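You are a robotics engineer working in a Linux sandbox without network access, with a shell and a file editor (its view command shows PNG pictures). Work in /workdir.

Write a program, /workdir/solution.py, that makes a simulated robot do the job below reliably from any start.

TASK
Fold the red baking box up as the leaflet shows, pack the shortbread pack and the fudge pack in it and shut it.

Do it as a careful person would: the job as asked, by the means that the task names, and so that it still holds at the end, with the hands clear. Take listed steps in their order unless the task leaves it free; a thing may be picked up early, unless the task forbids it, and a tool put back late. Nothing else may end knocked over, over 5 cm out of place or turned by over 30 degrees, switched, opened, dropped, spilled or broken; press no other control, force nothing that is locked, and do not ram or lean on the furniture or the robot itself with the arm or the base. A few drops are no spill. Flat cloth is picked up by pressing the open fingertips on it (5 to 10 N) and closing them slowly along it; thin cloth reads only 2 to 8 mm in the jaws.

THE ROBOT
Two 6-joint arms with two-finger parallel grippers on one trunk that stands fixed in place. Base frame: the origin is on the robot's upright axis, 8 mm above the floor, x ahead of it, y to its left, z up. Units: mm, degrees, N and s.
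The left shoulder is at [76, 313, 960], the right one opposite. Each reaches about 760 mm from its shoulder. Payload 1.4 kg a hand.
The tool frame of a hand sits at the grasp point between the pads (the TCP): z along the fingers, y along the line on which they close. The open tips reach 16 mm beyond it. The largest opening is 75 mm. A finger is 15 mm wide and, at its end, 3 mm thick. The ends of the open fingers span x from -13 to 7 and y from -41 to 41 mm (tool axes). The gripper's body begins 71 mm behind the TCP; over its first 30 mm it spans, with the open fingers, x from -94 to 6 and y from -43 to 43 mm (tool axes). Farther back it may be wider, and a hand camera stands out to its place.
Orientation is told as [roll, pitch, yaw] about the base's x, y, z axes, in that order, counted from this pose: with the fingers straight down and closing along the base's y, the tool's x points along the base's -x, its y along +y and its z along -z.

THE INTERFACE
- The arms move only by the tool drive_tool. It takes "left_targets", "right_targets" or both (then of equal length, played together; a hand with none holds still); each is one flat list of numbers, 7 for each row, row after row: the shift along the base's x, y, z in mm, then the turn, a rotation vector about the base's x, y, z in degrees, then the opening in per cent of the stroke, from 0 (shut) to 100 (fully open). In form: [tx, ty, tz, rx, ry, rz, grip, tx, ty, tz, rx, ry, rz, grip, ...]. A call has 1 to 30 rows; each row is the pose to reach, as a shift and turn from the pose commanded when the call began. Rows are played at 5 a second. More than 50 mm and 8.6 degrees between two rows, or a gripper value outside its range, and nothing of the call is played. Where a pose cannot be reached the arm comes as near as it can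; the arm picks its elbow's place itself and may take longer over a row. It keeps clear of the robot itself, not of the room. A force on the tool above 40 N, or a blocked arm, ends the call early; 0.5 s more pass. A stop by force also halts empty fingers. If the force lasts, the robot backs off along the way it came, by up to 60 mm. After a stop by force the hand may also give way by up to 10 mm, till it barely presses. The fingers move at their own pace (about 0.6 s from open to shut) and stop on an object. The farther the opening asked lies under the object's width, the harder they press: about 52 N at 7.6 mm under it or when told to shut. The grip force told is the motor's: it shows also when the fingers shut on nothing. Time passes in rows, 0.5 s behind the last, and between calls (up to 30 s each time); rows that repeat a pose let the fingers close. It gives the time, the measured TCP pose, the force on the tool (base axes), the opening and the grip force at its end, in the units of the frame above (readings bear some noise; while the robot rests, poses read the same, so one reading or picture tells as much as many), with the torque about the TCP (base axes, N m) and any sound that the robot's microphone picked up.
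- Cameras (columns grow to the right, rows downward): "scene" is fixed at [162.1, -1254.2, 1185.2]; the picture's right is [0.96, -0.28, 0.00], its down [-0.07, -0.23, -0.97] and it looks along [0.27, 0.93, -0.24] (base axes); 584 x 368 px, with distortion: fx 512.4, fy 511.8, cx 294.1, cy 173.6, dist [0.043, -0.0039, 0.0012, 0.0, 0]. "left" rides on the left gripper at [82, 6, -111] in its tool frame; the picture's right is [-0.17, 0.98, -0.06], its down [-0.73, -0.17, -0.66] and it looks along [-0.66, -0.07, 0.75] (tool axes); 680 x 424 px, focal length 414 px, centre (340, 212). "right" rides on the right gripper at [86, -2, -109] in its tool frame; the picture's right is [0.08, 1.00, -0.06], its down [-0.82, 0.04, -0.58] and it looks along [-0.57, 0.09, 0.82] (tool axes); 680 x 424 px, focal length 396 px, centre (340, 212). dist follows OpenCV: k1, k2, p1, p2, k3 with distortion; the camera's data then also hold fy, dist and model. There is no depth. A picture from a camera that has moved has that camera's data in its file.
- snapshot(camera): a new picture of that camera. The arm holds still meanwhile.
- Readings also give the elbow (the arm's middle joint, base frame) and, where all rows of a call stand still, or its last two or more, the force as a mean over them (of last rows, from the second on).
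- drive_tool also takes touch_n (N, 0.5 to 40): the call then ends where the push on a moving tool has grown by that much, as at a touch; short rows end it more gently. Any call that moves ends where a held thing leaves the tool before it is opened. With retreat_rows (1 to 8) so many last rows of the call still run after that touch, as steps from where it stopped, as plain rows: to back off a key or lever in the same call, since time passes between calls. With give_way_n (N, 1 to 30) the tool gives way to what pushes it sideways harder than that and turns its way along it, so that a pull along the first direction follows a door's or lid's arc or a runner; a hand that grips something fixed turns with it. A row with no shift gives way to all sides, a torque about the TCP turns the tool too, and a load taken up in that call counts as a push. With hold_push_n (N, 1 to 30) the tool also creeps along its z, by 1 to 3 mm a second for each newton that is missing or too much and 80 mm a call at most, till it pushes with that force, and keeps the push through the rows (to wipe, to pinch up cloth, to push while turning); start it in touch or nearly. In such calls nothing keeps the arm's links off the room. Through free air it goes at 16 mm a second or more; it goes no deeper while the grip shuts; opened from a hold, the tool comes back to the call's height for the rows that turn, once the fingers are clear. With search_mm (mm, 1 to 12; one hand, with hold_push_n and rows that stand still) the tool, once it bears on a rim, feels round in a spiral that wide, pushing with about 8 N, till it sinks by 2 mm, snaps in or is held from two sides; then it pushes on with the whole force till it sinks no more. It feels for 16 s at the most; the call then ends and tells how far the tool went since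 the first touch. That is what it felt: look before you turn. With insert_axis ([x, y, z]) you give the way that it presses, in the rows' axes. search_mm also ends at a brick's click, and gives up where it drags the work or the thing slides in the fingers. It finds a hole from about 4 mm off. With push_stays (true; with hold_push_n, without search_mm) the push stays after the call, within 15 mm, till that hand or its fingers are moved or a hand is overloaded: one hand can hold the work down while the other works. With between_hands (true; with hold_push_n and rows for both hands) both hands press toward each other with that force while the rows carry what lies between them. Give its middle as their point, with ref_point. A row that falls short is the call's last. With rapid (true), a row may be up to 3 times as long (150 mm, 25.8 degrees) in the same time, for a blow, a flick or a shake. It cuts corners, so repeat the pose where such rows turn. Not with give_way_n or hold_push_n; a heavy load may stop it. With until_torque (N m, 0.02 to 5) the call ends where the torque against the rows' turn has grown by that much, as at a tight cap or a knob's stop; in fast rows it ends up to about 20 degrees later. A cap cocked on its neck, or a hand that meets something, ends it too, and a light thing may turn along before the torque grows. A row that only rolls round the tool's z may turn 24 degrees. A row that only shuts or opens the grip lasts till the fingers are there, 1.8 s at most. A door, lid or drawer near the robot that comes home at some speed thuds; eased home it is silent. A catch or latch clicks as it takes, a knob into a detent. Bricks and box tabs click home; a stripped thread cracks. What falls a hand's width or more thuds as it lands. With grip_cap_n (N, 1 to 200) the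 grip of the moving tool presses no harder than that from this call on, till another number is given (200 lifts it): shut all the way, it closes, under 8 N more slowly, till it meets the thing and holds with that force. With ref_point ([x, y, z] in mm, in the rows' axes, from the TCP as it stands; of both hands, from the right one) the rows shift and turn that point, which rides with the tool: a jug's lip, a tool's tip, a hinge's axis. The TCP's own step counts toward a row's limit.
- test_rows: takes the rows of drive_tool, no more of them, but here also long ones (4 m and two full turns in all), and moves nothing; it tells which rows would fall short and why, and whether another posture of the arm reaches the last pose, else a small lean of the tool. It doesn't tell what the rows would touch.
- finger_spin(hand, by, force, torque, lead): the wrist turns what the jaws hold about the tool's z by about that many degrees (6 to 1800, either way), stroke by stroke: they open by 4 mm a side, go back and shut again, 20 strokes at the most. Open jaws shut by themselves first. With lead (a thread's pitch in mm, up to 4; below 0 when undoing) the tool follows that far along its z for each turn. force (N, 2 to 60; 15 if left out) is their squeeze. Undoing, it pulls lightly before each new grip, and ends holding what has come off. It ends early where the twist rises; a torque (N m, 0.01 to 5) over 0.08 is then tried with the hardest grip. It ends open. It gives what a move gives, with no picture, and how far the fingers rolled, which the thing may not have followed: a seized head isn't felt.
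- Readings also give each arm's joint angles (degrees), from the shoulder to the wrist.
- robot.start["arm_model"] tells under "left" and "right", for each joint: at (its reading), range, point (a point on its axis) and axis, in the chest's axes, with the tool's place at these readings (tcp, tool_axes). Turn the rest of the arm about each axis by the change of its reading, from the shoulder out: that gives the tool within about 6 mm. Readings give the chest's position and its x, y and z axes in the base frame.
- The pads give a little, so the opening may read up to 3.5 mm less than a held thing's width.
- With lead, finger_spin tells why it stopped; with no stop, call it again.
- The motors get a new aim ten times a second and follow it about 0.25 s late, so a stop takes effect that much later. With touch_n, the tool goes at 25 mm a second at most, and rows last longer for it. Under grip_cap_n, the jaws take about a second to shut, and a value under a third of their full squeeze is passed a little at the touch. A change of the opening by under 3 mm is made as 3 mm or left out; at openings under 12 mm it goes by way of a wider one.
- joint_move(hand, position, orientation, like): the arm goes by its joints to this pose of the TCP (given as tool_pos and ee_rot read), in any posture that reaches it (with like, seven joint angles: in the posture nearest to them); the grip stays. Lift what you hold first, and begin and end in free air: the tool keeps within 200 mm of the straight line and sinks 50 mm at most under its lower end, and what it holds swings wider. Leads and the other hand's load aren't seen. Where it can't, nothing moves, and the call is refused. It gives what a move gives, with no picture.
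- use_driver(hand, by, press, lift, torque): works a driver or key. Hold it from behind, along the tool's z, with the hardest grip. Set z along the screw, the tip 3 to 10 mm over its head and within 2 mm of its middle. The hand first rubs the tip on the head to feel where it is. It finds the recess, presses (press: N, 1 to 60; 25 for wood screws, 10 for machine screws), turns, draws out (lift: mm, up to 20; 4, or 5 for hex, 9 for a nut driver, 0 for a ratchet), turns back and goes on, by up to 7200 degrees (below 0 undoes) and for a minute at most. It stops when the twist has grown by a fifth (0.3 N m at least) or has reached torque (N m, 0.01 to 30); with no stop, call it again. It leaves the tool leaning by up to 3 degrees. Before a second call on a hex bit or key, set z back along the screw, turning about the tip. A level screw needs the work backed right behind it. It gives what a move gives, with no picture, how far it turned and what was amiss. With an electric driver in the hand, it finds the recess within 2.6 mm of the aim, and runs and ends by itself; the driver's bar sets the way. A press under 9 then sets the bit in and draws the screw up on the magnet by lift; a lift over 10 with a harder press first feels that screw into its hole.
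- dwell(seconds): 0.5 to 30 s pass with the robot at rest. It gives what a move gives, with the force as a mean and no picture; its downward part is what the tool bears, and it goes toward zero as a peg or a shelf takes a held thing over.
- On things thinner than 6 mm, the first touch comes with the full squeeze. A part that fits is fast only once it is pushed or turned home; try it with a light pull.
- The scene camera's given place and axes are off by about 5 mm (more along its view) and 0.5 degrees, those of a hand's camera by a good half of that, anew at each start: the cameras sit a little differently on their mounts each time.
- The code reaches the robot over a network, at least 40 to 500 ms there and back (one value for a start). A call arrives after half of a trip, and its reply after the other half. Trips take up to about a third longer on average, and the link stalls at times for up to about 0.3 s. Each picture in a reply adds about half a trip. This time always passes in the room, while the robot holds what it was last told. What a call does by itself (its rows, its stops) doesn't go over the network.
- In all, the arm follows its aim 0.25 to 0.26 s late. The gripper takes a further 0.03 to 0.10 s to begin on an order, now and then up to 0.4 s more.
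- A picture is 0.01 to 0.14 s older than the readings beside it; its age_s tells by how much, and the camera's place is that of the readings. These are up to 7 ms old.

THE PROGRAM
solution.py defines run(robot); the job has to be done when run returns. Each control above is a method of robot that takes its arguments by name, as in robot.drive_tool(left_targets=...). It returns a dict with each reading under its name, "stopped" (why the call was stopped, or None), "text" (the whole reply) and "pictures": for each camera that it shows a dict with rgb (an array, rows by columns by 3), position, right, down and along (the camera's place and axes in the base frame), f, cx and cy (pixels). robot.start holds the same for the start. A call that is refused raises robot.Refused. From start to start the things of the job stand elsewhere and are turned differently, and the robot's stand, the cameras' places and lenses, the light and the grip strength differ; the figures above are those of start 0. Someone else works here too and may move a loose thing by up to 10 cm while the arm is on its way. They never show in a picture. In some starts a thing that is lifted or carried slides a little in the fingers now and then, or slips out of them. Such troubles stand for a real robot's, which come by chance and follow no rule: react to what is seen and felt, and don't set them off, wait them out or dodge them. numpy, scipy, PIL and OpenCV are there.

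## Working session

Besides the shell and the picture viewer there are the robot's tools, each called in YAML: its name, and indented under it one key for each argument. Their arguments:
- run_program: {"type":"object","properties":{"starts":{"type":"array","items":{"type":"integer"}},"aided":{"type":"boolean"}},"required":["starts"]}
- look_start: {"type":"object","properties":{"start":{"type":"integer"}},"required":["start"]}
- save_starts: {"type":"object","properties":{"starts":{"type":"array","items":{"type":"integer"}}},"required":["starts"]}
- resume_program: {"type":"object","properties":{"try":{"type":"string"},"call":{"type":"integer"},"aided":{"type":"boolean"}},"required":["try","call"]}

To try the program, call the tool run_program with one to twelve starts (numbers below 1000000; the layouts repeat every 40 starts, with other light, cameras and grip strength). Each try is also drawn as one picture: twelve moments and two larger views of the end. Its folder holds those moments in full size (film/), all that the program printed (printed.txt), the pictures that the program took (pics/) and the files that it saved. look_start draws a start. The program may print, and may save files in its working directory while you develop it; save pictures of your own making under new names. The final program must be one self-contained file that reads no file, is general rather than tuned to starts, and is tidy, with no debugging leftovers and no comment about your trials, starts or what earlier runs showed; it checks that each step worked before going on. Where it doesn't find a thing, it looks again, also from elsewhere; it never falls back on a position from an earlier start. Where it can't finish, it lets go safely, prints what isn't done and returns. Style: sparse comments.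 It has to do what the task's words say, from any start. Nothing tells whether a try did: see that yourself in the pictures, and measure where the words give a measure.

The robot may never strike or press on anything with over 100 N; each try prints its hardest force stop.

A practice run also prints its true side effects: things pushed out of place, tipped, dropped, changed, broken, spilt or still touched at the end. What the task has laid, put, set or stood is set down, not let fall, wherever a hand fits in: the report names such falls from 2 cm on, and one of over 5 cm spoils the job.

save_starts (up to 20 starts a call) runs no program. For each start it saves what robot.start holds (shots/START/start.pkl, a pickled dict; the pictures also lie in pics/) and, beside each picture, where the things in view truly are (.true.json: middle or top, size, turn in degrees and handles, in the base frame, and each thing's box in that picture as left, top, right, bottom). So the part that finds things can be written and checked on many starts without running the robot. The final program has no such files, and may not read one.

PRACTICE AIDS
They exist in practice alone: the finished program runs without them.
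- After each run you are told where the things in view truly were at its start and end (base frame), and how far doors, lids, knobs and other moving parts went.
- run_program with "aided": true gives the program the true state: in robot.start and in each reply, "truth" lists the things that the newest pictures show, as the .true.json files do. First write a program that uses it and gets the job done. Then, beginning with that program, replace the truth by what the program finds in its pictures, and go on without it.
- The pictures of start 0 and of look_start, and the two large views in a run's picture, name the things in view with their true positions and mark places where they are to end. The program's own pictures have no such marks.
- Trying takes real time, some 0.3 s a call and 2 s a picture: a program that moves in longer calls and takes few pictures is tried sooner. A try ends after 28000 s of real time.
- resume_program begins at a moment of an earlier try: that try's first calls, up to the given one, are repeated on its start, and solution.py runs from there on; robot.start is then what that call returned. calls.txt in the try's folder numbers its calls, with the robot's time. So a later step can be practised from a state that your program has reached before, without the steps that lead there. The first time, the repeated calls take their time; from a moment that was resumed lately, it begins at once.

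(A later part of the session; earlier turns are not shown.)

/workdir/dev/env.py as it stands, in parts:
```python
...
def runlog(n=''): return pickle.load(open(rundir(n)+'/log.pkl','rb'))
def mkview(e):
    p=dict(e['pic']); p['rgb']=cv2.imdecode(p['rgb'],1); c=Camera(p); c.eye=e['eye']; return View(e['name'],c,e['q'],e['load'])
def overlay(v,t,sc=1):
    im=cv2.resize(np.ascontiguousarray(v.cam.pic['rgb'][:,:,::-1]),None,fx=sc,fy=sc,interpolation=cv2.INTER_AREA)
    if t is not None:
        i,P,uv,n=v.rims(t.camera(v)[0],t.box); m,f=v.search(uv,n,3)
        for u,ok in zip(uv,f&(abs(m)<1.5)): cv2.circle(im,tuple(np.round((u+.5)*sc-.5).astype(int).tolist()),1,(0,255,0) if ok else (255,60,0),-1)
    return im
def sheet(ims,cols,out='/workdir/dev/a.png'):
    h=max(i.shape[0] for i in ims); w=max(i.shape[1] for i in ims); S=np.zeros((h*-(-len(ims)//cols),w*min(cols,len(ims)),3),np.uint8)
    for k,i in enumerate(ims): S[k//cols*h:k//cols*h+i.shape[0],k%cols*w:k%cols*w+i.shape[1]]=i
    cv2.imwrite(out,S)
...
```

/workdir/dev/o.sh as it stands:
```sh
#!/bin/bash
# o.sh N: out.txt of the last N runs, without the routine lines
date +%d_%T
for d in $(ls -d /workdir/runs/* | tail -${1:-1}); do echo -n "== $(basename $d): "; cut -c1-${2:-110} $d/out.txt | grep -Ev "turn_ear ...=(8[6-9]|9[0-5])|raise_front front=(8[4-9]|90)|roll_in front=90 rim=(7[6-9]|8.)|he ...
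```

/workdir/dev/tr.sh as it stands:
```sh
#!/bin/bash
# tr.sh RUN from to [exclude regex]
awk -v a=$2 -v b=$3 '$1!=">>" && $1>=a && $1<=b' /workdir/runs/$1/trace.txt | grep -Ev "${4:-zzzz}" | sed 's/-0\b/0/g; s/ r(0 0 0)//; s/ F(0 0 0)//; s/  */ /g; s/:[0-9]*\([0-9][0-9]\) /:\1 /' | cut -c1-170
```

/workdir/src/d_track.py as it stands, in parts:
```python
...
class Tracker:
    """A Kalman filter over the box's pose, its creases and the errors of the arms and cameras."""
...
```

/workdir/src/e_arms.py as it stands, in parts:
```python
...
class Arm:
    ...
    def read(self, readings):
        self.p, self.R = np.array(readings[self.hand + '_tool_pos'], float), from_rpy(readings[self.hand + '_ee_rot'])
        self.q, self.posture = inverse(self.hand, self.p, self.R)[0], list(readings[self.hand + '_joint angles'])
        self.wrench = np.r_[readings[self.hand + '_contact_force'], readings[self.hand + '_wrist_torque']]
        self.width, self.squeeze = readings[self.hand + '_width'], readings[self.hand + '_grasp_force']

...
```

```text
truly, at the start (base frame, mm): red baking box middle [461.0, 63.0, 739.0], turned 62.0 degrees; shortbread pack middle [322.0, 466.0, 747.0], turned -140.0 degrees; red baking box inside top [460.0, 64.0, 740.0], turned 62.0 degrees; fudge pack middle [636.0, -230.0, 747.0], turned 43.0 degrees; red baking box right lid wing middle [307.0, 261.0, 739.0], turned to 0.0 degrees (shut 90.0, open 0.0); red baking box lid middle [262.0, 170.0, 739.0], turned to -0.0 degrees (shut 90.0, open 0.0); red baking box right back ear middle [412.0, 215.0, 739.0], turned to 0.0 degrees (shut 90.0, open 0.0); red baking box back wall middle [359.0, 118.0, 739.0], turned to -0.0 degrees (shut 90.0, open 0.0); red baking box lid flap middle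 [169.0, 221.0, 739.0], turned to -0.0 degrees (shut 90.0, open 0.0); red baking box left lid wing middle [211.0, 83.0, 739.0], turned to 0.0 degrees (shut 90.0, open 0.0); red baking box right side middle [514.0, 161.0, 739.0], turned to -0.0 degrees (shut 90.0, open 0.0); red baking box left back ear middle [307.0, 21.0, 739.0], turned to 0.0 degrees (shut 90.0, open 0.0); red baking box left side middle [409.0, -34.0, 739.0], turned to 0.0 degrees (shut 90.0, open 0.0); red baking box right front ear middle [617.0, 105.0, 739.0], turned to -0.0 degrees (shut 90.0, open 0.0); red baking box front wall middle [563.0, 8.0, 739.0], turned to -0.0 degrees (shut 90.0, open 0.0)
truly, at the end (base frame, mm): red baking box middle [390.0, -29.0, 739.0], turned 1.0 degrees; shortbread pack middle [386.0, 15.0, 750.0], turned -179.0 degrees; fudge pack middle [386.0, -61.0, 750.0], turned 1.0 degrees; red baking box wall top middle [392.0, -117.0, 787.0], turned to 90.8 degrees (shut 90.0, open 0.0); red baking box front wall middle [392.0, -120.0, 763.0], turned to 89.4 degrees (shut 90.0, open 0.0); red baking box inner wall middle [391.0, -113.0, 763.0], turned to 88.4 degrees (shut 90.0, open 0.0); red baking box lid flap middle [391.0, -109.0, 766.0], turned to 86.7 degrees (shut 90.0, open 0.0); red baking box right front ear middle [449.0, -116.0, 763.0], turned to 89.6 degrees (shut 90.0, open 0.0); red baking box back wall middle [389.0, 64.0, 763.0], turned to 87.5 degrees (shut 90.0, open 0.0); red baking box right back ear middle [449.0, 61.0, 763.0], turned to 89.4 degrees (shut 90.0, open 0.0); red baking box lid middle [390.0, -22.0, 786.0], turned to 92.9 degrees (shut 90.0, open 0.0); red baking box left side middle [304.0, -30.0, 763.0], turned to 90.0 degrees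 (shut 90.0, open 0.0); red baking box left lid wing middle [310.0, -26.0, 768.0], turned to 94.9 degrees (shut 90.0, open 0.0)
truly, parts that move: red baking box right lid wing turns from 90 (shut) to 0 (open) degrees: 0 at the start, 0 to 172 on the way, 94.8 at the end; red baking box lid turns from 90 (shut) to 0 (open) degrees: -0 at the start, -1.6 to 92.9 on the way, 92.9 at the end; red baking box right back ear turns from 90 (shut) to 0 (open) degrees: 0 at the start, -42.6 to 171.9 on the way, 89.4 at the end; red baking box back wall turns from 90 (shut) to 0 (open) degrees: -0 at the start, -0 to 90.5 on the way, 87.5 at the end; red baking box lid flap turns from 90 (shut) to 0 (open) degrees: -0 at the start, -0 to 113.7 on the way, 86.7 at the end; red baking box left lid wing turns from 90 (shut) to 0 (open) degrees: 0 at the start, 0 to 172 on the way, 94.9 at the end; red baking box right side turns from 90 (shut) to 0 (open) degrees: -0 at the start, -0 to 152.1 on the way, 89.3 at the end; red baking box left back ear turns from 90 (shut) to 0 (open) degrees: 0 at the start, -78.2 to 172 on the way, 90.5 at the end

start 85: the program ran to its end; ended at 983 s after 481 calls; force stops 0; side effects: none; picture: runs/082_start85/film.png
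truly, at the start (base frame, mm): red baking box middle [448.0, 25.0, 738.0], turned -173.0 degrees; shortbread pack middle [440.0, -538.0, 746.0], turned -59.0 degrees; red baking box inside top [448.0, 23.0, 739.0], turned -173.0 degrees; fudge pack middle [615.0, 259.0, 746.0], turned -1.0 degrees; red baking box right lid wing middle [377.0, -216.0, 738.0], turned to 0.0 degrees (shut 90.0, open 0.0); red baking box lid flap middle [489.0, -305.0, 738.0], turned to 0.0 degrees (shut 90.0, open 0.0); red baking box inner wall middle [427.0, 193.0, 738.0], turned to 0.0 degrees (shut 90.0, open 0.0); red baking box wall top middle [430.0, 167.0, 738.0], turned to -0.0 degrees (shut 90.0, open 0.0); red baking box right front ear middle [324.0, 128.0, 738.0], turned to -0.0 degrees (shut 90.0, open 0.0); red baking box lid middle [476.0, -200.0, 738.0], turned to 0.0 degrees (shut 90.0, open 0.0); red baking box front wall middle [434.0, 140.0, 738.0], turned to -0.0 degrees (shut 90.0, open 0.0)
truly, at the end (base frame, mm): red baking box wall top middle [383.0, 118.0, 786.0], turned to 89.4 degrees (shut 90.0, open 0.0); red baking box front wall middle [383.0, 121.0, 762.0], turned to 89.4 degrees (shut 90.0, open 0.0); red baking box inner wall middle [384.0, 114.0, 762.0], turned to 89.7 degrees (shut 90.0, open 0.0); red baking box lid flap middle [384.0, 110.0, 764.0], turned to 87.1 degrees (shut 90.0, open 0.0); red baking box back wall middle [391.0, -63.0, 762.0], turned to 87.9 degrees (shut 90.0, open 0.0); red baking box lid middle [387.0, 23.0, 785.0], turned to 92.7 degrees (shut 90.0, open 0.0); red baking box right side middle [300.0, 26.0, 762.0], turned to 89.6 degrees (shut 90.0, open 0.0); red baking box right lid wing middle [307.0, 22.0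, 766.0], turned to 94.7 degrees (shut 90.0, open 0.0); red baking box left side middle [474.0, 33.0, 762.0], turned to 89.2 degrees (shut 90.0, open 0.0); red baking box left lid wing middle [468.0, 29.0, 766.0], turned to 94.5 degrees (shut 90.0, open 0.0)
truly, parts that move: red baking box right lid wing turns from 90 (shut) to 0 (open) degrees: 0 at the start, 0 to 172 on the way, 94.7 at the end; red baking box lid flap turns from 90 (shut) to 0 (open) degrees: 0 at the start, 0 to 113.9 on the way, 87.1 at the end; red baking box inner wall turns from 90 (shut) to 0 (open) degrees: 0 at the start, 0 to 109.6 on the way, 89.7 at the end; red baking box wall top turns from 90 (shut) to 0 (open) degrees: -0 at the start, -0 to 97.4 on the way, 89.4 at the end; red baking box right front ear turns from 90 (shut) to 0 (open) degrees: -0 at the start, -77.2 to 171.7 on the way, 89.6 at the end; red baking box lid turns from 90 (shut) to 0 (open) degrees: 0 at the start, -1.6 to 92.7 on the way, 92.7 at the end; red baking box front wall turns from 90 (shut) to 0 (open) degrees: -0 at the start, -0.1 to 90.5 on the way, 89.4 at the end; red baking box right back ear turns from 90 (shut) to 0 (open) degrees: 0 at the start, -77.2 to 172 on the way, 92.6 at the end

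start 86: the program ran to its end; ended at 858 s after 480 calls; force stops 0; side effects: none; picture: runs/082_start86/film.png
truly, at the start (base frame, mm): red baking box middle [479.0, -143.0, 748.0], turned 2.0 degrees; shortbread pack middle [467.0, -453.0, 757.0], turned -160.0 degrees; red baking box inside top [479.0, -141.0, 750.0], turned 2.0 degrees; fudge pack middle [431.0, 252.0, 757.0], turned 3.0 degrees; red baking box left lid wing middle [372.0, 83.0, 748.0], turned to 0.0 degrees (shut 90.0, open 0.0); red baking box left back ear middle [365.0, -31.0, 748.0], turned to 0.0 degrees (shut 90.0, open 0.0); red baking box lid middle [472.0, 83.0, 748.0], turned to 0.0 degrees (shut 90.0, open 0.0); red baking box back wall middle [476.0, -27.0, 748.0], turned to -0.0 degrees (shut 90.0, open 0.0); red baking box lid flap middle [469.0, 189.0, 748.0], turned to 0.0 degrees (shut 90.0, open 0.0); red baking box left side middle [369.0, -146.0, 748.0], turned to 0.0 degrees (shut 90.0, open 0.0); red baking box right lid wing middle [573.0, 89.0, 748.0], turned to 0.0 degrees (shut 90.0, open 0.0); red baking box right back ear middle [586.0, -25.0, 748.0], turned to 0.0 degrees (shut 90.0, open 0.0); red baking box left front ear middle [372.0, -264.0, 748.0], turned to -0.0 degrees (shut 90.0, open 0.0); red baking box inner wall middle [484.0, -313.0, 748.0], turned to 0.0 degrees (shut 90.0, open 0.0); red baking box right side middle [590.0, -140.0, 748.0], turned to 0.0 degrees (shut 90.0, open 0.0); red baking box wall top middle [484.0, -286.0, 748.0], turned to -0.0 degrees (shut 90.0, open 0.0)
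truly, at the end (base frame, mm): red baking box middle [394.0, -38.0, 748.0], turned 1.0 degrees; shortbread pack middle [391.0, -66.0, 760.0], turned -178.0 degrees; fudge pack middle [398.0, 0.0, 760.0], turned 1.0 degrees; red baking box wall top middle [396.0, -126.0, 796.0], turned to 90.3 degrees (shut 90.0, open 0.0); red baking box front wall middle [396.0, -130.0, 773.0], turned to 89.4 degrees (shut 90.0, open 0.0); red baking box inner wall middle [395.0, -123.0, 773.0], turned to 88.9 degrees (shut 90.0, open 0.0); red baking box lid flap middle [395.0, -118.0, 774.0], turned to 86.2 degrees (shut 90.0, open 0.0); red baking box right front ear middle [453.0, -125.0, 773.0], turned to 89.6 degrees (shut 90.0, open 0.0); red baking box back wall middle [392.0, 55.0, 773.0], turned to 87.5 degrees (shut 90.0, open 0.0); red baking box lid middle [394.0, -31.0, 795.0], turned to 93.5 degrees (shut 90.0, open 0.0); red baking box left side middle [307.0, -40.0, 773.0], turned to 89.6 degrees (shut 90.0, open 0.0); red baking box right back ear middle [452.0, 51.0, 773.0], turned to 90.4 degrees (shut 90.0, open 0.0); red baking box right side middle [480.0, -36.0, 773.0], turned to 89.4 degrees (shut 90.0, open 0.0); red baking box right lid wing middle [474.0, -32.0, 776.0], turned to 94.8 degrees (shut 90.0, open 0.0)
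truly, parts that move: red baking box left lid wing turns from 90 (shut) to 0 (open) degrees: 0 at the start, 0 to 172 on the way, 93.2 at the end; red baking box left back ear turns from 90 (shut) to 0 (open) degrees: 0 at the start, -78.4 to 171.2 on the way, 90.6 at the end; red baking box lid turns from 90 (shut) to 0 (open) degrees: 0 at the start, -2.2 to 93.5 on the way, 93.5 at the end; red baking box back wall turns from 90 (shut) to 0 (open) degrees: -0 at the start, -0 to 90.6 on the way, 87.5 at the end; red baking box lid flap turns from 90 (shut) to 0 (open) degrees: 0 at the start, 0 to 118 on the way, 86.2 at the end; red baking box left side turns from 90 (shut) to 0 (open) degrees: 0 at the start, 0 to 161.3 on the way, 89.6 at the end; red baking box right lid wing turns from 90 (shut) to 0 (open) degrees: 0 at the start, 0 to 172 on the way, 94.8 at the end; red baking box right back ear turns from 90 (shut) to 0 (open) degrees: 0 at the start, -36 to 171.1 on the way, 90.4 at the end

start 87: the program ran to its end; ended at 849 s after 438 calls; force stops 0; side effects: fudge pack was let fall 4 cm into its place; picture: runs/082_start87/film.png
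truly, at the start (base frame, mm): red baking box middle [456.0, -155.0, 735.0], turned 11.0 degrees; shortbread pack middle [413.0, -555.0, 743.0], turned -156.0 degrees; red baking box inside top [456.0, -154.0, 736.0], turned 11.0 degrees; fudge pack middle [485.0, 279.0, 743.0], turned 110.0 degrees; red baking box left front ear middle [369.0, -291.0, 735.0], turned to -0.0 degrees (shut 90.0, open 0.0); red baking box left side middle [347.0, -176.0, 735.0], turned to 0.0 degrees (shut 90.0, open 0.0); red baking box front wall middle [477.0, -269.0, 735.0], turned to -0.0 degrees (shut 90.0, open 0.0); red baking box wall top middle [482.0, -296.0, 735.0], turned to -0.0 degrees (shut 90.0, open 0.0); red baking box left back ear middle [326.0, -63.0, 735.0], turned to 0.0 degrees (shut 90.0, open 0.0); red baking box lid flap middle [394.0, 171.0, 735.0], turned to 0.0 degrees (shut 90.0, open 0.0); red baking box inner wall middle [487.0, -322.0, 735.0], turned to 0.0 degrees (shut 90.0, open 0.0); red baking box back wall middle [434.0, -42.0, 735.0], turned to -0.0 degrees (shut 90.0, open 0.0); red baking box right front ear middle [586.0, -250.0, 735.0], turned to -0.0 degrees (shut 90.0, open 0.0); red baking box right side middle [565.0, -135.0, 735.0], turned to 0.0 degrees (shut 90.0, open 0.0); red baking box left lid wing middle [314.0, 51.0, 735.0], turned to 0.0 degrees (shut 90.0, open 0.0); red baking box lid middle [414.0, 67.0, 735.0], turned to 0.0 degrees (shut 90.0, open 0.0)
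truly, at the end (base frame, mm): red baking box middle [383.0, -26.0, 735.0], turned 1.0 degrees; shortbread pack middle [385.0, -54.0, 746.0], turned -178.0 degrees; red baking box inside top [383.0, -25.0, 736.0], turned 1.0 degrees; fudge pack middle [477.0, 134.0, 760.0], turned -132.0 degrees; red baking box lid flap middle [375.0, 296.0, 752.0], turned to 60.5 degrees (shut 90.0, open 0.0); red baking box left lid wing middle [297.0, 201.0, 754.0], turned to 94.0 degrees (shut 90.0, open 0.0); red baking box lid middle [377.0, 200.0, 735.0], turned to -0.1 degrees (shut 90.0, open 0.0); red baking box right lid wing middle [457.0, 205.0, 754.0], turned to 95.9 degrees (shut 90.0, open 0.0); red baking box wall top middle [385.0, -115.0, 783.0], turned to 90.7 degrees (shut 90.0, open 0.0); red baking box front wall middle [385.0, -118.0, 759.0], turned to 89.4 degrees (shut 90.0, open 0.0); red baking box back wall middle [380.0, 89.0, 735.0], turned to 0.1 degrees (shut 90.0, open 0.0); red baking box left back ear middle [321.0, 60.0, 759.0], turned to 90.5 degrees (shut 90.0, open 0.0); leaflet middle [723.0, -315.0, 866.0], turned -97.0 degrees; red baking box right back ear middle [440.0, 62.0, 759.0], turned to 92.1 degrees (shut 90.0, open 0.0); red baking box left side middle [296.0, -29.0, 759.0], turned to 89.2 degrees (shut 90.0, open 0.0)
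truly, parts that move: red baking box left front ear turns from 90 (shut) to 0 (open) degrees: -0 at the start, -35.7 to 172 on the way, 89.6 at the end; red baking box left side turns from 90 (shut) to 0 (open) degrees: 0 at the start, 0 to 149.8 on the way, 89.2 at the end; red baking box front wall turns from 90 (shut) to 0 (open) degrees: -0 at the start, -0.1 to 90.5 on the way, 89.4 at the end; red baking box wall top turns from 90 (shut) to 0 (open) degrees: -0 at the start, -0 to 97.4 on the way, 90.7 at the end; red baking box left back ear turns from 90 (shut) to 0 (open) degrees: 0 at the start, -35.7 to 172 on the way, 90.5 at the end; red baking box lid flap turns from 90 (shut) to 0 (open) degrees: 0 at the start, 0 to 112.7 on the way, 60.5 at the end; red baking box inner wall turns from 90 (shut) to 0 (open) degrees: 0 at the start, 0 to 109.4 on the way, 88.5 at the end; red baking box back wall turns from 90 (shut) to 0 (open) degrees: -0 at the start, -0 to 86.6 on the way, 0.1 at the end

start 88: the program ran to its end; ended at 812 s after 467 calls; force stops 0; side effects: none; picture: runs/082_start88/film.png
truly, at the start (base frame, mm): red baking box middle [533.0, 206.0, 749.0], turned 156.0 degrees; shortbread pack middle [423.0, 441.0, 758.0], turned -175.0 degrees; red baking box inside top [532.0, 204.0, 751.0], turned 156.0 degrees; fudge pack middle [613.0, -307.0, 758.0], turned -61.0 degrees; red baking box right lid wing middle [346.0, 38.0, 749.0], turned to 0.0 degrees (shut 90.0, open 0.0); red baking box right back ear middle [385.0, 146.0, 749.0], turned to 0.0 degrees (shut 90.0, open 0.0); red baking box right side middle [432.0, 251.0, 749.0], turned to 0.0 degrees (shut 90.0, open 0.0); red baking box lid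 flap middle [396.0, -97.0, 749.0], turned to 0.0 degrees (shut 90.0, open 0.0); red baking box lid middle [439.0, 0.0, 749.0], turned to 0.0 degrees (shut 90.0, open 0.0); red baking box right front ear middle [481.0, 358.0, 749.0], turned to -0.0 degrees (shut 90.0, open 0.0); red baking box back wall middle [485.0, 100.0, 749.0], turned to -0.0 degrees (shut 90.0, open 0.0); red baking box left lid wing middle [530.0, -45.0, 749.0], turned to 0.0 degrees (shut 90.0, open 0.0); red baking box front wall middle [581.0, 311.0, 749.0], turned to -0.0 degrees (shut 90.0, open 0.0); red baking box wall top middle [592.0, 336.0, 749.0], turned to -0.0 degrees (shut 90.0, open 0.0); red baking box inner wall middle [603.0, 360.0, 749.0], turned to 0.0 degrees (shut 90.0, open 0.0); red baking box left back ear middle [586.0, 55.0, 749.0], turned to 0.0 degrees (shut 90.0, open 0.0)
truly, at the end (base frame, mm): red baking box wall top middle [388.0, 115.0, 797.0], turned to 89.8 degrees (shut 90.0, open 0.0); red baking box front wall middle [388.0, 118.0, 774.0], turned to 89.4 degrees (shut 90.0, open 0.0); red baking box inner wall middle [388.0, 111.0, 774.0], turned to 89.4 degrees (shut 90.0, open 0.0); red baking box lid flap middle [388.0, 108.0, 776.0], turned to 89.4 degrees (shut 90.0, open 0.0); red baking box back wall middle [380.0, -65.0, 774.0], turned to 89.9 degrees (shut 90.0, open 0.0); red baking box lid middle [384.0, 21.0, 796.0], turned to 90.7 degrees (shut 90.0, open 0.0); red baking box right lid wing middle [303.0, 28.0, 778.0], turned to 92.7 degrees (shut 90.0, open 0.0); red baking box right side middle [297.0, 31.0, 774.0], turned to 89.2 degrees (shut 90.0, open 0.0)
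truly, parts that move: red baking box right lid wing turns from 90 (shut) to 0 (open) degrees: 0 at the start, 0 to 172 on the way, 92.7 at the end; red baking box right back ear turns from 90 (shut) to 0 (open) degrees: 0 at the start, -36.1 to 166.5 on the way, 89.9 at the end; red baking box right side turns from 90 (shut) to 0 (open) degrees: 0 at the start, 0 to 150.1 on the way, 89.2 at the end; red baking box lid flap turns from 90 (shut) to 0 (open) degrees: 0 at the start, 0 to 116.4 on the way, 89.4 at the end; red baking box lid turns from 90 (shut) to 0 (open) degrees: 0 at the start, -1.5 to 90.7 on the way, 90.7 at the end; red baking box right front ear turns from 90 (shut) to 0 (open) degrees: -0 at the start, -36.1 to 171.4 on the way, 89.6 at the end; red baking box back wall turns from 90 (shut) to 0 (open) degrees: -0 at the start, -0 to 90.5 on the way, 89.9 at the end; red baking box left lid wing turns from 90 (shut) to 0 (open) degrees: 0 at the start, 0 to 172 on the way, 92.6 at the end

start 89: the program ran to its end; ended at 1027 s after 508 calls; force stops 0; side effects: none; picture: runs/082_start89/film.png
truly, at the start (base frame, mm): red baking box middle [407.0, -95.0, 749.0], turned -2.0 degrees; shortbread pack middle [326.0, 438.0, 757.0], turned -100.0 degrees; red baking box inside top [407.0, -93.0, 750.0], turned -2.0 degrees; fudge pack middle [431.0, -373.0, 757.0], turned -23.0 degrees; red baking box left side middle [297.0, -90.0, 749.0], turned to 0.0 degrees (shut 90.0, open 0.0); red baking box left front ear middle [292.0, -208.0, 749.0], turned to -0.0 degrees (shut 90.0, open 0.0); red baking box front wall middle [402.0, -211.0, 749.0], turned to -0.0 degrees (shut 90.0, open 0.0); red baking box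 wall top middle [401.0, -238.0, 749.0], turned to -0.0 degrees (shut 90.0, open 0.0); red baking box left back ear middle [302.0, 25.0, 749.0], turned to 0.0 degrees (shut 90.0, open 0.0); red baking box inner wall middle [400.0, -265.0, 749.0], turned to 0.0 degrees (shut 90.0, open 0.0); red baking box back wall middle [412.0, 21.0, 749.0], turned to -0.0 degrees (shut 90.0, open 0.0); red baking box lid flap middle [421.0, 237.0, 749.0], turned to 0.0 degrees (shut 90.0, open 0.0); red baking box right side middle [518.0, -100.0, 749.0], turned to 0.0 degrees (shut 90.0, open 0.0); red baking box right front ear middle [513.0, -217.0, 749.0], turned to -0.0 degrees (shut 90.0, open 0.0); red baking box right back ear middle [522.0, 15.0, 749.0], turned to 0.0 degrees (shut 90.0, open 0.0); red baking box left lid wing middle [316.0, 139.0, 749.0], turned to 0.0 degrees (shut 90.0, open 0.0)
truly, at the end (base frame, mm): red baking box middle [384.0, -20.0, 749.0], turned 3.0 degrees; shortbread pack middle [381.0, 21.0, 760.0], turned -177.0 degrees; fudge pack middle [384.0, -49.0, 760.0], turned 4.0 degrees; red baking box wall top middle [389.0, -109.0, 797.0], turned to 89.3 degrees (shut 90.0, open 0.0); red baking box front wall middle [389.0, -112.0, 773.0], turned to 89.4 degrees (shut 90.0, open 0.0); red baking box inner wall middle [388.0, -105.0, 773.0], turned to 89.9 degrees (shut 90.0, open 0.0); red baking box lid flap middle [388.0, -101.0, 776.0], turned to 88.6 degrees (shut 90.0, open 0.0); red baking box right front ear middle [446.0, -105.0, 773.0], turned to 89.6 degrees (shut 90.0, open 0.0); red baking box back wall middle [379.0, 72.0, 773.0], turned to 89.0 degrees (shut 90.0, open 0.0); red baking box right back ear middle [439.0, 71.0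, 773.0], turned to 90.6 degrees (shut 90.0, open 0.0); red baking box lid middle [383.0, -14.0, 796.0], turned to 91.3 degrees (shut 90.0, open 0.0); red baking box left side middle [297.0, -25.0, 773.0], turned to 89.2 degrees (shut 90.0, open 0.0); red baking box left lid wing middle [303.0, -22.0, 778.0], turned to 95.0 degrees (shut 90.0, open 0.0)
truly, parts that move: red baking box left side turns from 90 (shut) to 0 (open) degrees: 0 at the start, 0 to 147.3 on the way, 89.2 at the end; red baking box left front ear turns from 90 (shut) to 0 (open) degrees: -0 at the start, -27.4 to 171.8 on the way, 89.6 at the end; red baking box front wall turns from 90 (shut) to 0 (open) degrees: -0 at the start, -0.1 to 90.5 on the way, 89.4 at the end; red baking box wall top turns from 90 (shut) to 0 (open) degrees: -0 at the start, -0 to 97.4 on the way, 89.3 at the end; red baking box left back ear turns from 90 (shut) to 0 (open) degrees: 0 at the start, -27.3 to 172 on the way, 91 at the end; red baking box inner wall turns from 90 (shut) to 0 (open) degrees: 0 at the start, 0 to 107.8 on the way, 89.9 at the end; red baking box back wall turns from 90 (shut) to 0 (open) degrees: -0 at the start, -0 to 90.6 on the way, 89 at the end; red baking box lid flap turns from 90 (shut) to 0 (open) degrees: 0 at the start, 0 to 118.4 on the way, 88.6 at the end

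start 90: the program ran to its end; ended at 833 s after 474 calls; force stops 0; side effects: none; picture: runs/082_start90/film.png
truly, at the start (base frame, mm): red baking box middle [476.0, 0.0, 747.0], turned 13.0 degrees; shortbread pack middle [476.0, 563.0, 756.0], turned 38.0 degrees; red baking box inside top [475.0, 1.0, 749.0], turned 13.0 degrees; fudge pack middle [654.0, -297.0, 756.0], turned 36.0 degrees; red baking box lid flap middle [401.0, 323.0, 747.0], turned to 0.0 degrees (shut 90.0, open 0.0); red baking box left lid wing middle [326.0, 201.0, 747.0], turned to 0.0 degrees (shut 90.0, open 0.0); red baking box left front ear middle [394.0, -140.0, 747.0], turned to -0.0 degrees (shut 90.0, open 0.0); red baking box lid middle [425.0, 220.0, 747.0], turned to 0.0 degrees (shut 90.0, open 0.0); red baking box inner wall middle [514.0, -166.0, 747.0], turned to 0.0 degrees (shut 90.0, open 0.0); red baking box wall top middle [508.0, -140.0, 747.0], turned to -0.0 degrees (shut 90.0, open 0.0); red baking box right lid wing middle [522.0, 246.0, 747.0], turned to 0.0 degrees (shut 90.0, open 0.0)
truly, at the end (base frame, mm): red baking box middle [381.0, -30.0, 747.0], turned 1.0 degrees; shortbread pack middle [380.0, 11.0, 759.0], turned 1.0 degrees; fudge pack middle [377.0, -62.0, 759.0], turned 1.0 degrees; red baking box wall top middle [383.0, -119.0, 796.0], turned to 89.2 degrees (shut 90.0, open 0.0); red baking box front wall middle [383.0, -122.0, 772.0], turned to 89.4 degrees (shut 90.0, open 0.0); red baking box inner wall middle [383.0, -115.0, 772.0], turned to 90.0 degrees (shut 90.0, open 0.0); red baking box lid flap middle [383.0, -111.0, 775.0], turned to 87.9 degrees (shut 90.0, open 0.0); red baking box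 right front ear middle [441.0, -117.0, 772.0], turned to 89.6 degrees (shut 90.0, open 0.0); red baking box back wall middle [380.0, 62.0, 772.0], turned to 88.3 degrees (shut 90.0, open 0.0); red baking box right back ear middle [440.0, 60.0, 772.0], turned to 89.5 degrees (shut 90.0, open 0.0); red baking box lid middle [381.0, -24.0, 795.0], turned to 91.9 degrees (shut 90.0, open 0.0); red baking box left side middle [295.0, -32.0, 772.0], turned to 89.2 degrees (shut 90.0, open 0.0); leaflet middle [730.0, 217.0, 879.0], turned -90.0 degrees
truly, parts that move: red baking box lid flap turns from 90 (shut) to 0 (open) degrees: 0 at the start, 0 to 108.5 on the way, 87.9 at the end; red baking box left lid wing turns from 90 (shut) to 0 (open) degrees: 0 at the start, 0 to 172 on the way, 92.7 at the end; red baking box left front ear turns from 90 (shut) to 0 (open) degrees: -0 at the start, -78.7 to 170.3 on the way, 89.6 at the end; red baking box lid turns from 90 (shut) to 0 (open) degrees: 0 at the start, -1.7 to 91.9 on the way, 91.9 at the end; red baking box inner wall turns from 90 (shut) to 0 (open) degrees: 0 at the start, 0 to 109.6 on the way, 90 at the end; red baking box wall top turns from 90 (shut) to 0 (open) degrees: -0 at the start, -0 to 97.4 on the way, 89.2 at the end; red baking box right lid wing turns from 90 (shut) to 0 (open) degrees: 0 at the start, 0 to 172 on the way, 94.1 at the end; red baking box left back ear turns from 90 (shut) to 0 (open) degrees: 0 at the start, -78.6 to 172 on the way, 91.5 at the end

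start 91: the program ran to its end; ended at 997 s after 485 calls; force stops 0; side effects: none; picture: runs/082_start91/film.png
truly, at the start (base frame, mm): red baking box middle [349.0, -44.0, 743.0], turned 1.0 degrees; shortbread pack middle [352.0, -476.0, 751.0], turned 47.0 degrees; red baking box inside top [349.0, -42.0, 744.0], turned 1.0 degrees; fudge pack middle [570.0, 185.0, 751.0], turned 167.0 degrees; red baking box lid flap middle [343.0, 288.0, 743.0], turned to 0.0 degrees (shut 90.0, open 0.0); red baking box left lid wing middle [244.0, 184.0, 743.0], turned to 0.0 degrees (shut 90.0, open 0.0); red baking box lid middle [345.0, 182.0, 743.0], turned to 0.0 degrees (shut 90.0, open 0.0); red baking box right lid wing middle [446.0, 187.0, 743.0], turned to 0.0 degrees (shut 90.0, open 0.0); red baking box back wall middle [347.0, 72.0, 743.0], turned to -0.0 degrees (shut 90.0, open 0.0); red baking box left back ear middle [237.0, 69.0, 743.0], turned to 0.0 degrees (shut 90.0, open 0.0); red baking box inner wall middle [352.0, -214.0, 743.0], turned to 0.0 degrees (shut 90.0, open 0.0); red baking box right back ear middle [457.0, 73.0, 743.0], turned to 0.0 degrees (shut 90.0, open 0.0); red baking box left front ear middle [241.0, -163.0, 743.0], turned to -0.0 degrees (shut 90.0, open 0.0); red baking box wall top middle [351.0, -187.0, 743.0], turned to -0.0 degrees (shut 90.0, open 0.0)
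truly, at the end (base frame, mm): red baking box middle [382.0, -25.0, 743.0], turned 1.0 degrees; shortbread pack middle [383.0, -54.0, 754.0], turned 1.0 degrees; fudge pack middle [376.0, 18.0, 754.0], turned 180.0 degrees; red baking box wall top middle [383.0, -114.0, 791.0], turned to 90.0 degrees (shut 90.0, open 0.0); red baking box front wall middle [383.0, -117.0, 767.0], turned to 89.4 degrees (shut 90.0, open 0.0); red baking box inner wall middle [383.0, -110.0, 767.0], turned to 89.2 degrees (shut 90.0, open 0.0); red baking box lid flap middle [383.0, -105.0, 768.0], turned to 86.1 degrees (shut 90.0, open 0.0); red baking box right front ear middle [441.0, -113.0, 767.0], turned to 89.6 degrees (shut 90.0, open 0.0); red baking box back wall middle [381.0, 68.0, 767.0], turned to 87.6 degrees (shut 90.0, open 0.0); leaflet middle [650.0, -171.0, 874.0], turned -89.0 degrees; red baking box right back ear middle [441.0, 64.0, 767.0], turned to 90.8 degrees (shut 90.0, open 0.0); red baking box lid middle [382.0, -18.0, 789.0], turned to 93.7 degrees (shut 90.0, open 0.0); red baking box left side middle [296.0, -26.0, 767.0], turned to 90.0 degrees (shut 90.0, open 0.0)
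truly, parts that move: red baking box lid flap turns from 90 (shut) to 0 (open) degrees: 0 at the start, 0 to 115.5 on the way, 86.1 at the end; red baking box left lid wing turns from 90 (shut) to 0 (open) degrees: 0 at the start, 0 to 172 on the way, 94.7 at the end; red baking box lid turns from 90 (shut) to 0 (open) degrees: 0 at the start, -1.9 to 93.7 on the way, 93.7 at the end; red baking box right lid wing turns from 90 (shut) to 0 (open) degrees: 0 at the start, 0 to 172 on the way, 96.8 at the end; red baking box back wall turns from 90 (shut) to 0 (open) degrees: -0 at the start, -0 to 90.6 on the way, 87.6 at the end; red baking box left back ear turns from 90 (shut) to 0 (open) degrees: 0 at the start, -78.4 to 172 on the way, 90.7 at the end; red baking box inner wall turns from 90 (shut) to 0 (open) degrees: 0 at the start, 0 to 109.6 on the way, 89.2 at the end; red baking box right back ear turns from 90 (shut) to 0 (open) degrees: 0 at the start, -44.6 to 172 on the way, 90.8 at the end

start 92: the program ran to its end; ended at 883 s after 481 calls; force stops 0; side effects: none; picture: runs/082_start92/film.png
truly, at the start (base frame, mm): red baking box middle [361.0, -268.0, 733.0], turned -25.0 degrees; shortbread pack middle [422.0, -622.0, 742.0], turned -93.0 degrees; red baking box inside top [361.0, -266.0, 735.0], turned -25.0 degrees; fudge pack middle [643.0, 223.0, 742.0], turned -136.0 degrees; red baking box left back ear middle [308.0, -117.0, 733.0], turned to 0.0 degrees (shut 90.0, open 0.0); red baking box left lid wing middle [364.0, -17.0, 733.0], turned to 0.0 degrees (shut 90.0, open 0.0); red baking box left side middle [260.0, -222.0, 733.0], turned to 0.0 degrees (shut 90.0, open 0.0); red baking box back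 wall middle [409.0, -163.0, 733.0], turned to -0.0 degrees (shut 90.0, open 0.0); red baking box lid middle [455.0, -62.0, 733.0], turned to 0.0 degrees (shut 90.0, open 0.0); red baking box lid flap middle [499.0, 34.0, 733.0], turned to 0.0 degrees (shut 90.0, open 0.0); red baking box inner wall middle [290.0, -422.0, 733.0], turned to 0.0 degrees (shut 90.0, open 0.0); red baking box wall top middle [301.0, -398.0, 733.0], turned to -0.0 degrees (shut 90.0, open 0.0); red baking box right lid wing middle [548.0, -101.0, 733.0], turned to 0.0 degrees (shut 90.0, open 0.0); red baking box right back ear middle [509.0, -209.0, 733.0], turned to 0.0 degrees (shut 90.0, open 0.0); red baking box left front ear middle [211.0, -329.0, 733.0], turned to -0.0 degrees (shut 90.0, open 0.0); red baking box front wall middle [312.0, -373.0, 733.0], turned to -0.0 degrees (shut 90.0, open 0.0)
truly, at the end (base frame, mm): red baking box middle [381.0, -27.0, 733.0], turned -1.0 degrees; shortbread pack middle [378.0, -56.0, 745.0], turned -1.0 degrees; fudge pack middle [380.0, 17.0, 745.0], turned 178.0 degrees; red baking box wall top middle [379.0, -115.0, 781.0], turned to 89.3 degrees (shut 90.0, open 0.0); red baking box front wall middle [379.0, -118.0, 757.0], turned to 89.4 degrees (shut 90.0, open 0.0); red baking box inner wall middle [379.0, -111.0, 758.0], turned to 89.9 degrees (shut 90.0, open 0.0); red baking box lid flap middle [379.0, -107.0, 759.0], turned to 86.6 degrees (shut 90.0, open 0.0); red baking box right front ear middle [437.0, -116.0, 758.0], turned to 89.6 degrees (shut 90.0, open 0.0); red baking box back wall middle [383.0, 66.0, 757.0], turned to 87.6 degrees (shut 90.0, open 0.0); red baking box right back ear middle [443.0, 60.0, 757.0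], turned to 91.1 degrees (shut 90.0, open 0.0); leaflet middle [752.0, -332.0, 864.0], turned -100.0 degrees; red baking box lid middle [381.0, -20.0, 780.0], turned to 93.1 degrees (shut 90.0, open 0.0); red baking box left side middle [295.0, -25.0, 757.0], turned to 89.9 degrees (shut 90.0, open 0.0); red baking box left lid wing middle [301.0, -21.0, 761.0], turned to 93.9 degrees (shut 90.0, open 0.0); christmas card middle [672.0, -667.0, 773.0], turned 83.0 degrees
truly, parts that move: red baking box left back ear turns from 90 (shut) to 0 (open) degrees: 0 at the start, -78.7 to 171.7 on the way, 91.2 at the end; red baking box left lid wing turns from 90 (shut) to 0 (open) degrees: 0 at the start, 0 to 172 on the way, 93.9 at the end; red baking box left side turns from 90 (shut) to 0 (open) degrees: 0 at the start, 0 to 161.2 on the way, 89.9 at the end; red baking box back wall turns from 90 (shut) to 0 (open) degrees: -0 at the start, -0 to 90.6 on the way, 87.6 at the end; red baking box lid turns from 90 (shut) to 0 (open) degrees: 0 at the start, -2.2 to 93.1 on the way, 93.1 at the end; red baking box lid flap turns from 90 (shut) to 0 (open) degrees: 0 at the start, 0 to 119.3 on the way, 86.6 at the end; red baking box inner wall turns from 90 (shut) to 0 (open) degrees: 0 at the start, 0 to 108.7 on the way, 89.9 at the end; red baking box wall top turns from 90 (shut) to 0 (open) degrees: -0 at the start, -0 to 97.5 on the way, 89.3 at the end
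```

```bash
cd /workdir && dev/o.sh 12
```

```text
04_20:37:49
== 082_start81: edge 262 -10 box (489 -135 750 38) off(-5 2 0 0)|18 slide (-110 106 -38)(25 -9 12)|32 slide (-33 9 -12)(4 4 3)|46 slide (-11 -3 -4)(-1 3 2)|287 look#53 l lift_lid:1633 (-15 7 2 -1) flap=30/36|421 pack_in (-9 -32 11 1)|END t=886 calls=507 pics=82|
== 082_start82: edge 136 0 box (411 -123 747 -31) off(3 1 -2 0)|33 slide (-33 93 31)(2 -5 -6)|46 slide (-4 5 6)(-6 0 -1)|396 pack_in (-6 -31 11 1)|END t=841 calls=481 pics=79|
== 082_start83: edge 242 3 box (452 8 743 159) off(-6 1 -1 -1)|33 slide (-73 22 21)(-11 1 -7)|46 slide (-7 -4 7)(-9 5 -2)|1-flap=39|END t=925 calls=514 pics=83|
== 082_start84: edge 278 12 box (453 63 743 61) off(3 -7 -4 1)|18 slide (-74 -93 -62)(36 -2 17)|33 slide (-31 2 -17)(15 -3 5)|47 slide (-10 3 -5)(7 0 1)|LS=90|246 seat front=89 rim=91 inner=88 c2|404 pick fudge None|484 look#82 l lift_lid:1633 (6 -3 -2 0) flap=66/61|END t=1067 calls=522 pics=86|
== 082_start85: edge 290 -13 box (440 24 740 -173) off(-8 0 -2 0)|33 slide (-60 4 -8)(-6 0 1)|1-LW=6|3-LW=43|4+LW=73|! 389 stopped in (left hand): held thing left tool; commanded pose is now m|END t=983 calls=481 pics=78|
== 082_start86: edge 224 -2 box (472 -147 750 2) off(7 4 -2 0)|33 slide (-93 117 -1)(13 -9 2)|381 pick shortbread None|421 look#68 l pack_in:1376 LOST (5 1 -1 0)|END t=858 calls=480 pics=76|
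== 082_start87: edge 246 -10 box (456 -158 738 11) off(0 3 -3 0)|36 slide (-78 129 -10)(11 -11 4)|50 slide (-13 16 -3)(1 5 1)|218 seat front=89 rim=91 inner=88 c2|! 404 stopped in (left hand): held thing left tool; commanded pose is now m|412 spot#69 fudge locate:1145 NONE (477 134 760)|417 spot#72 fudge locate:1145 NONE (477 134 760)|421 spot#75 fudge locate:1145 NONE (477 134 760)|425 spot#78 fudge locate:1145 NONE (477 134 760)|429 spot#81 fudge locate:1145 NONE (477 134 760)|434 spot#84 fudge locate:1145 NONE (477 134 760)|438 spot#87 fudge locate:1145 NONE (477 134 760)|FAILED 438 pack the fudge pack is not to be seen|
== 082_start88: edge 276 7 box (536 205 750 155) off(3 1 -1 1)|33 slide (-155 -177 24)(-21 -19 -8)|48 slide (-24 -21 8)(-2 4 -2)|256 look#46 r lift_lid:1633 (3 -1 -1 0) flap=33/26|1-LW=12|3-LW=38|4+LW=71|END t=812 calls=467 pics=75|
== 082_start89: edge 214 4 box (403 -96 751 -2) off(4 1 -2 0)|18 slide (-23 67 3)(6 1 2)|304 look#51 l pinch:1407 LOST (3 0 0 0)|! 339 stopped in (left hand): arm was blocked (hand on something outside); |4+RW=66|END t=1027 calls=508 pics=80|
== 082_start90: edge 276 14 box (477 0 749 13) off(-1 1 -2 0)|18 slide (-98 -30 -13)(11 0 4)|32 slide (-17 -2 -5)(-4 -1 1)|END t=833 calls=474 pics=76|
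== 082_start91: edge 196 -4 box (354 -50 744 1) off(-5 7 -1 0)|33 slide (25 19 -1)(-2 6 1)|LS=90|1-RW=4|2-RW=6|3-RW=31|4+RW=72|RW=80|419 pack_in (-7 44 11 179)|482 look#75 r inspect:1011 (-7 4 2 0) lid=86/94|END t=997 calls=485 pics=76|
== 082_start92: edge 222 -11 box (365 -267 735 -24) off(-4 -3 -2 -1)|18 slide (14 238 25)(3 -31 -6)|33 slide (-9 32 6)(-4 3 -1)|1-RW=6|3-RW=39|4+RW=70|416 pack_in (-2 44 12 179)|END t=883 calls=481 pics=77|
```

```bash
cd /workdir && export OMP_NUM_THREADS=1 && dev/tr.sh 082_start87 393 409; echo; dev/tr.sh 082_start85 384 394; echo; dev/tr.sh 082_start89 300 308;echo; dev/tr.sh 082_start89 331 342; cat > dev/t2.py <<'E'
exec(open('/workdir/dev/env.py').read())
ims=[]
for r,idx in (('082_start87',(67,79,82)),('082_start86',(68,)),('082_start89',(51,)),('082_start81',(53,))):
  L=runlog(r)
  for i in idx:
    e=L[i]; t=Tracker(); t.x=e.get('post',e['x']); ims.append(overlay(mkview(e),t,.7))
sheet(ims,3)
E
python3 dev/t2.py
```

```text
393 look#65 r pack_in:76 (-4 1 -1 0)
393 spot#65 shortbread pack_in:76 (5 -2 0) (386 -54 746)
394 travel:53 r (-44 -391 198) e(0 1 0) |7 w75/0 
396 travel:53 l (194 271 82) e(0 0 3) F(0 0 -2) |10 w75/0 
397 spot#66 fudge pick:99 (4 -5 0) (576 284 743)
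398 travel:53 l (197 303 58) e(-1 0 1) |3 w75/0 
399 pick:13 l (198 300 29) e(0 -3 1) |2 w75/0 
400 settle:34 l (197 303 25) e(-1 1 -3) |3 w75/0 
401 pick:15 l (196 301 0) e(-2 -2 -2) F(-1 1 1) |4 w75/0 
402 close_on:18 l (197 304 0) e(-1 1 -3) F(0 0 1) |4 w52/4 
403 withdraw:49 l (196 301 62) e(-2 -2 -7) r(0 1 0) F(0 0 2) |12 w51/11 
405 play:83 r (-44 -393 198) e(0 -1 0) |3 w75/0 dB(-4 1 -1 0)
405 travel:53 l (58 122 68) F(0 0 -1) |1 w23/0 
406 withdraw:49 l (56 123 131) e(-3 1 2) r(0 1 0) F(0 0 -2) |6 w23/0 
409 travel:53 l (-119 488 234) e(0 -1 0) |2 w0/2 
409 travel:53 r (-136 -430 233) e(-1 0 0) |2 w0/36 

384 spot#63 fudge pick:99 (-8 -3 0) (623 243 746)
385 travel:53 l (-241 -202 62) e(1 0 1) |8 w75/0 
386 pick:13 l (-241 -204 33) e(1 -2 0) F(0 0 1) |6 w75/0 
387 pick:15 l (-242 -202 7) e(0 0 1) |2 w75/0 
388 close_on:18 l (-241 -203 5) e(0 -1 -1) F(-1 0 -1) |2 w52/9 
390 play:83 r (49 445 198) e(-2 -1 0) |6 w75/0 
390 withdraw:49 l (-238 -204 68) F(-4 0 0) |1 w21/0 
392 withdraw:49 l (-226 -206 104) e(15 -3 -25) r(-1 -4 0) F(0 0 1) |5 w21/0 
394 travel:53 l (105 -436 233) e(1 1 0) |3 w0/0 
394 travel:53 r (143 481 234) e(1 -1 0) |2 w0/42 

300 hold:25 r (-2 79 3) e(-2 -1 0) F(0 0 -7) |11 w70/0 back=0 lid=0
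301 hold:25 r (-2 77 2) e(-2 -3 0) r(0 1 0) F(0 0 -24) |25 w70/0 
303 travel:53 l (52 268 80) e(0 0 0) |7 w75/0 
305 withdraw:49 l (52 271 219) e(1 3 1) F(0 0 -1) |8 w75/0 
306 look#52 l seek_box:05 (0 1 0 0)
307 travel:53 l (51 268 81) e(-1 0 1) F(0 0 -1) |1 w75/0 dB(0 1 0 0)
308 look#53 l pinch:07 (2 1 0 0)

331 pinch:08 l (50 269 12) e(-2 1 -1) F(0 0 1) |6 w74/0 
332 look#57 l pinch:09 (2 0 -1 0) RW=49/49
333 pinch:14 l (54 268 8) e(2 0 1) |1 w74/0 
334 settle:34 l (49 268 7) e(-3 0 0) r(0 1 0) |1 w74/0 
335 settle:34 l (51 267 6) e(0 -1 -2) F(0 0 1) |5 w74/0 
336 pinch:16 l (56 267 3) e(4 -1 0) r(0 -1 0) F(-5 0 -23) |23 w74/0 
337 pinch:20 l (55 266 3) e(-1 -1 1) r(0 0 -1) F(-5 0 -23) |24 w74/0 
338 pinch:28 l (63 258 8) e(7 -9 6) r(-2 1 -1) F(-4 2 -24) |21 w35/0 RW=101
339 pinch:32 l (73 265 11) F(1 -3 -6) |7 w19/2 RW=98 dB(-3 -3 -1 1)
340 withdraw:49 l (81 271 103) e(8 6 5) r(1 -1 2) F(-1 -1 1) |3 w18/0 back=1 RW=66 lid=-1 dB(-5 1 -1 1)
```

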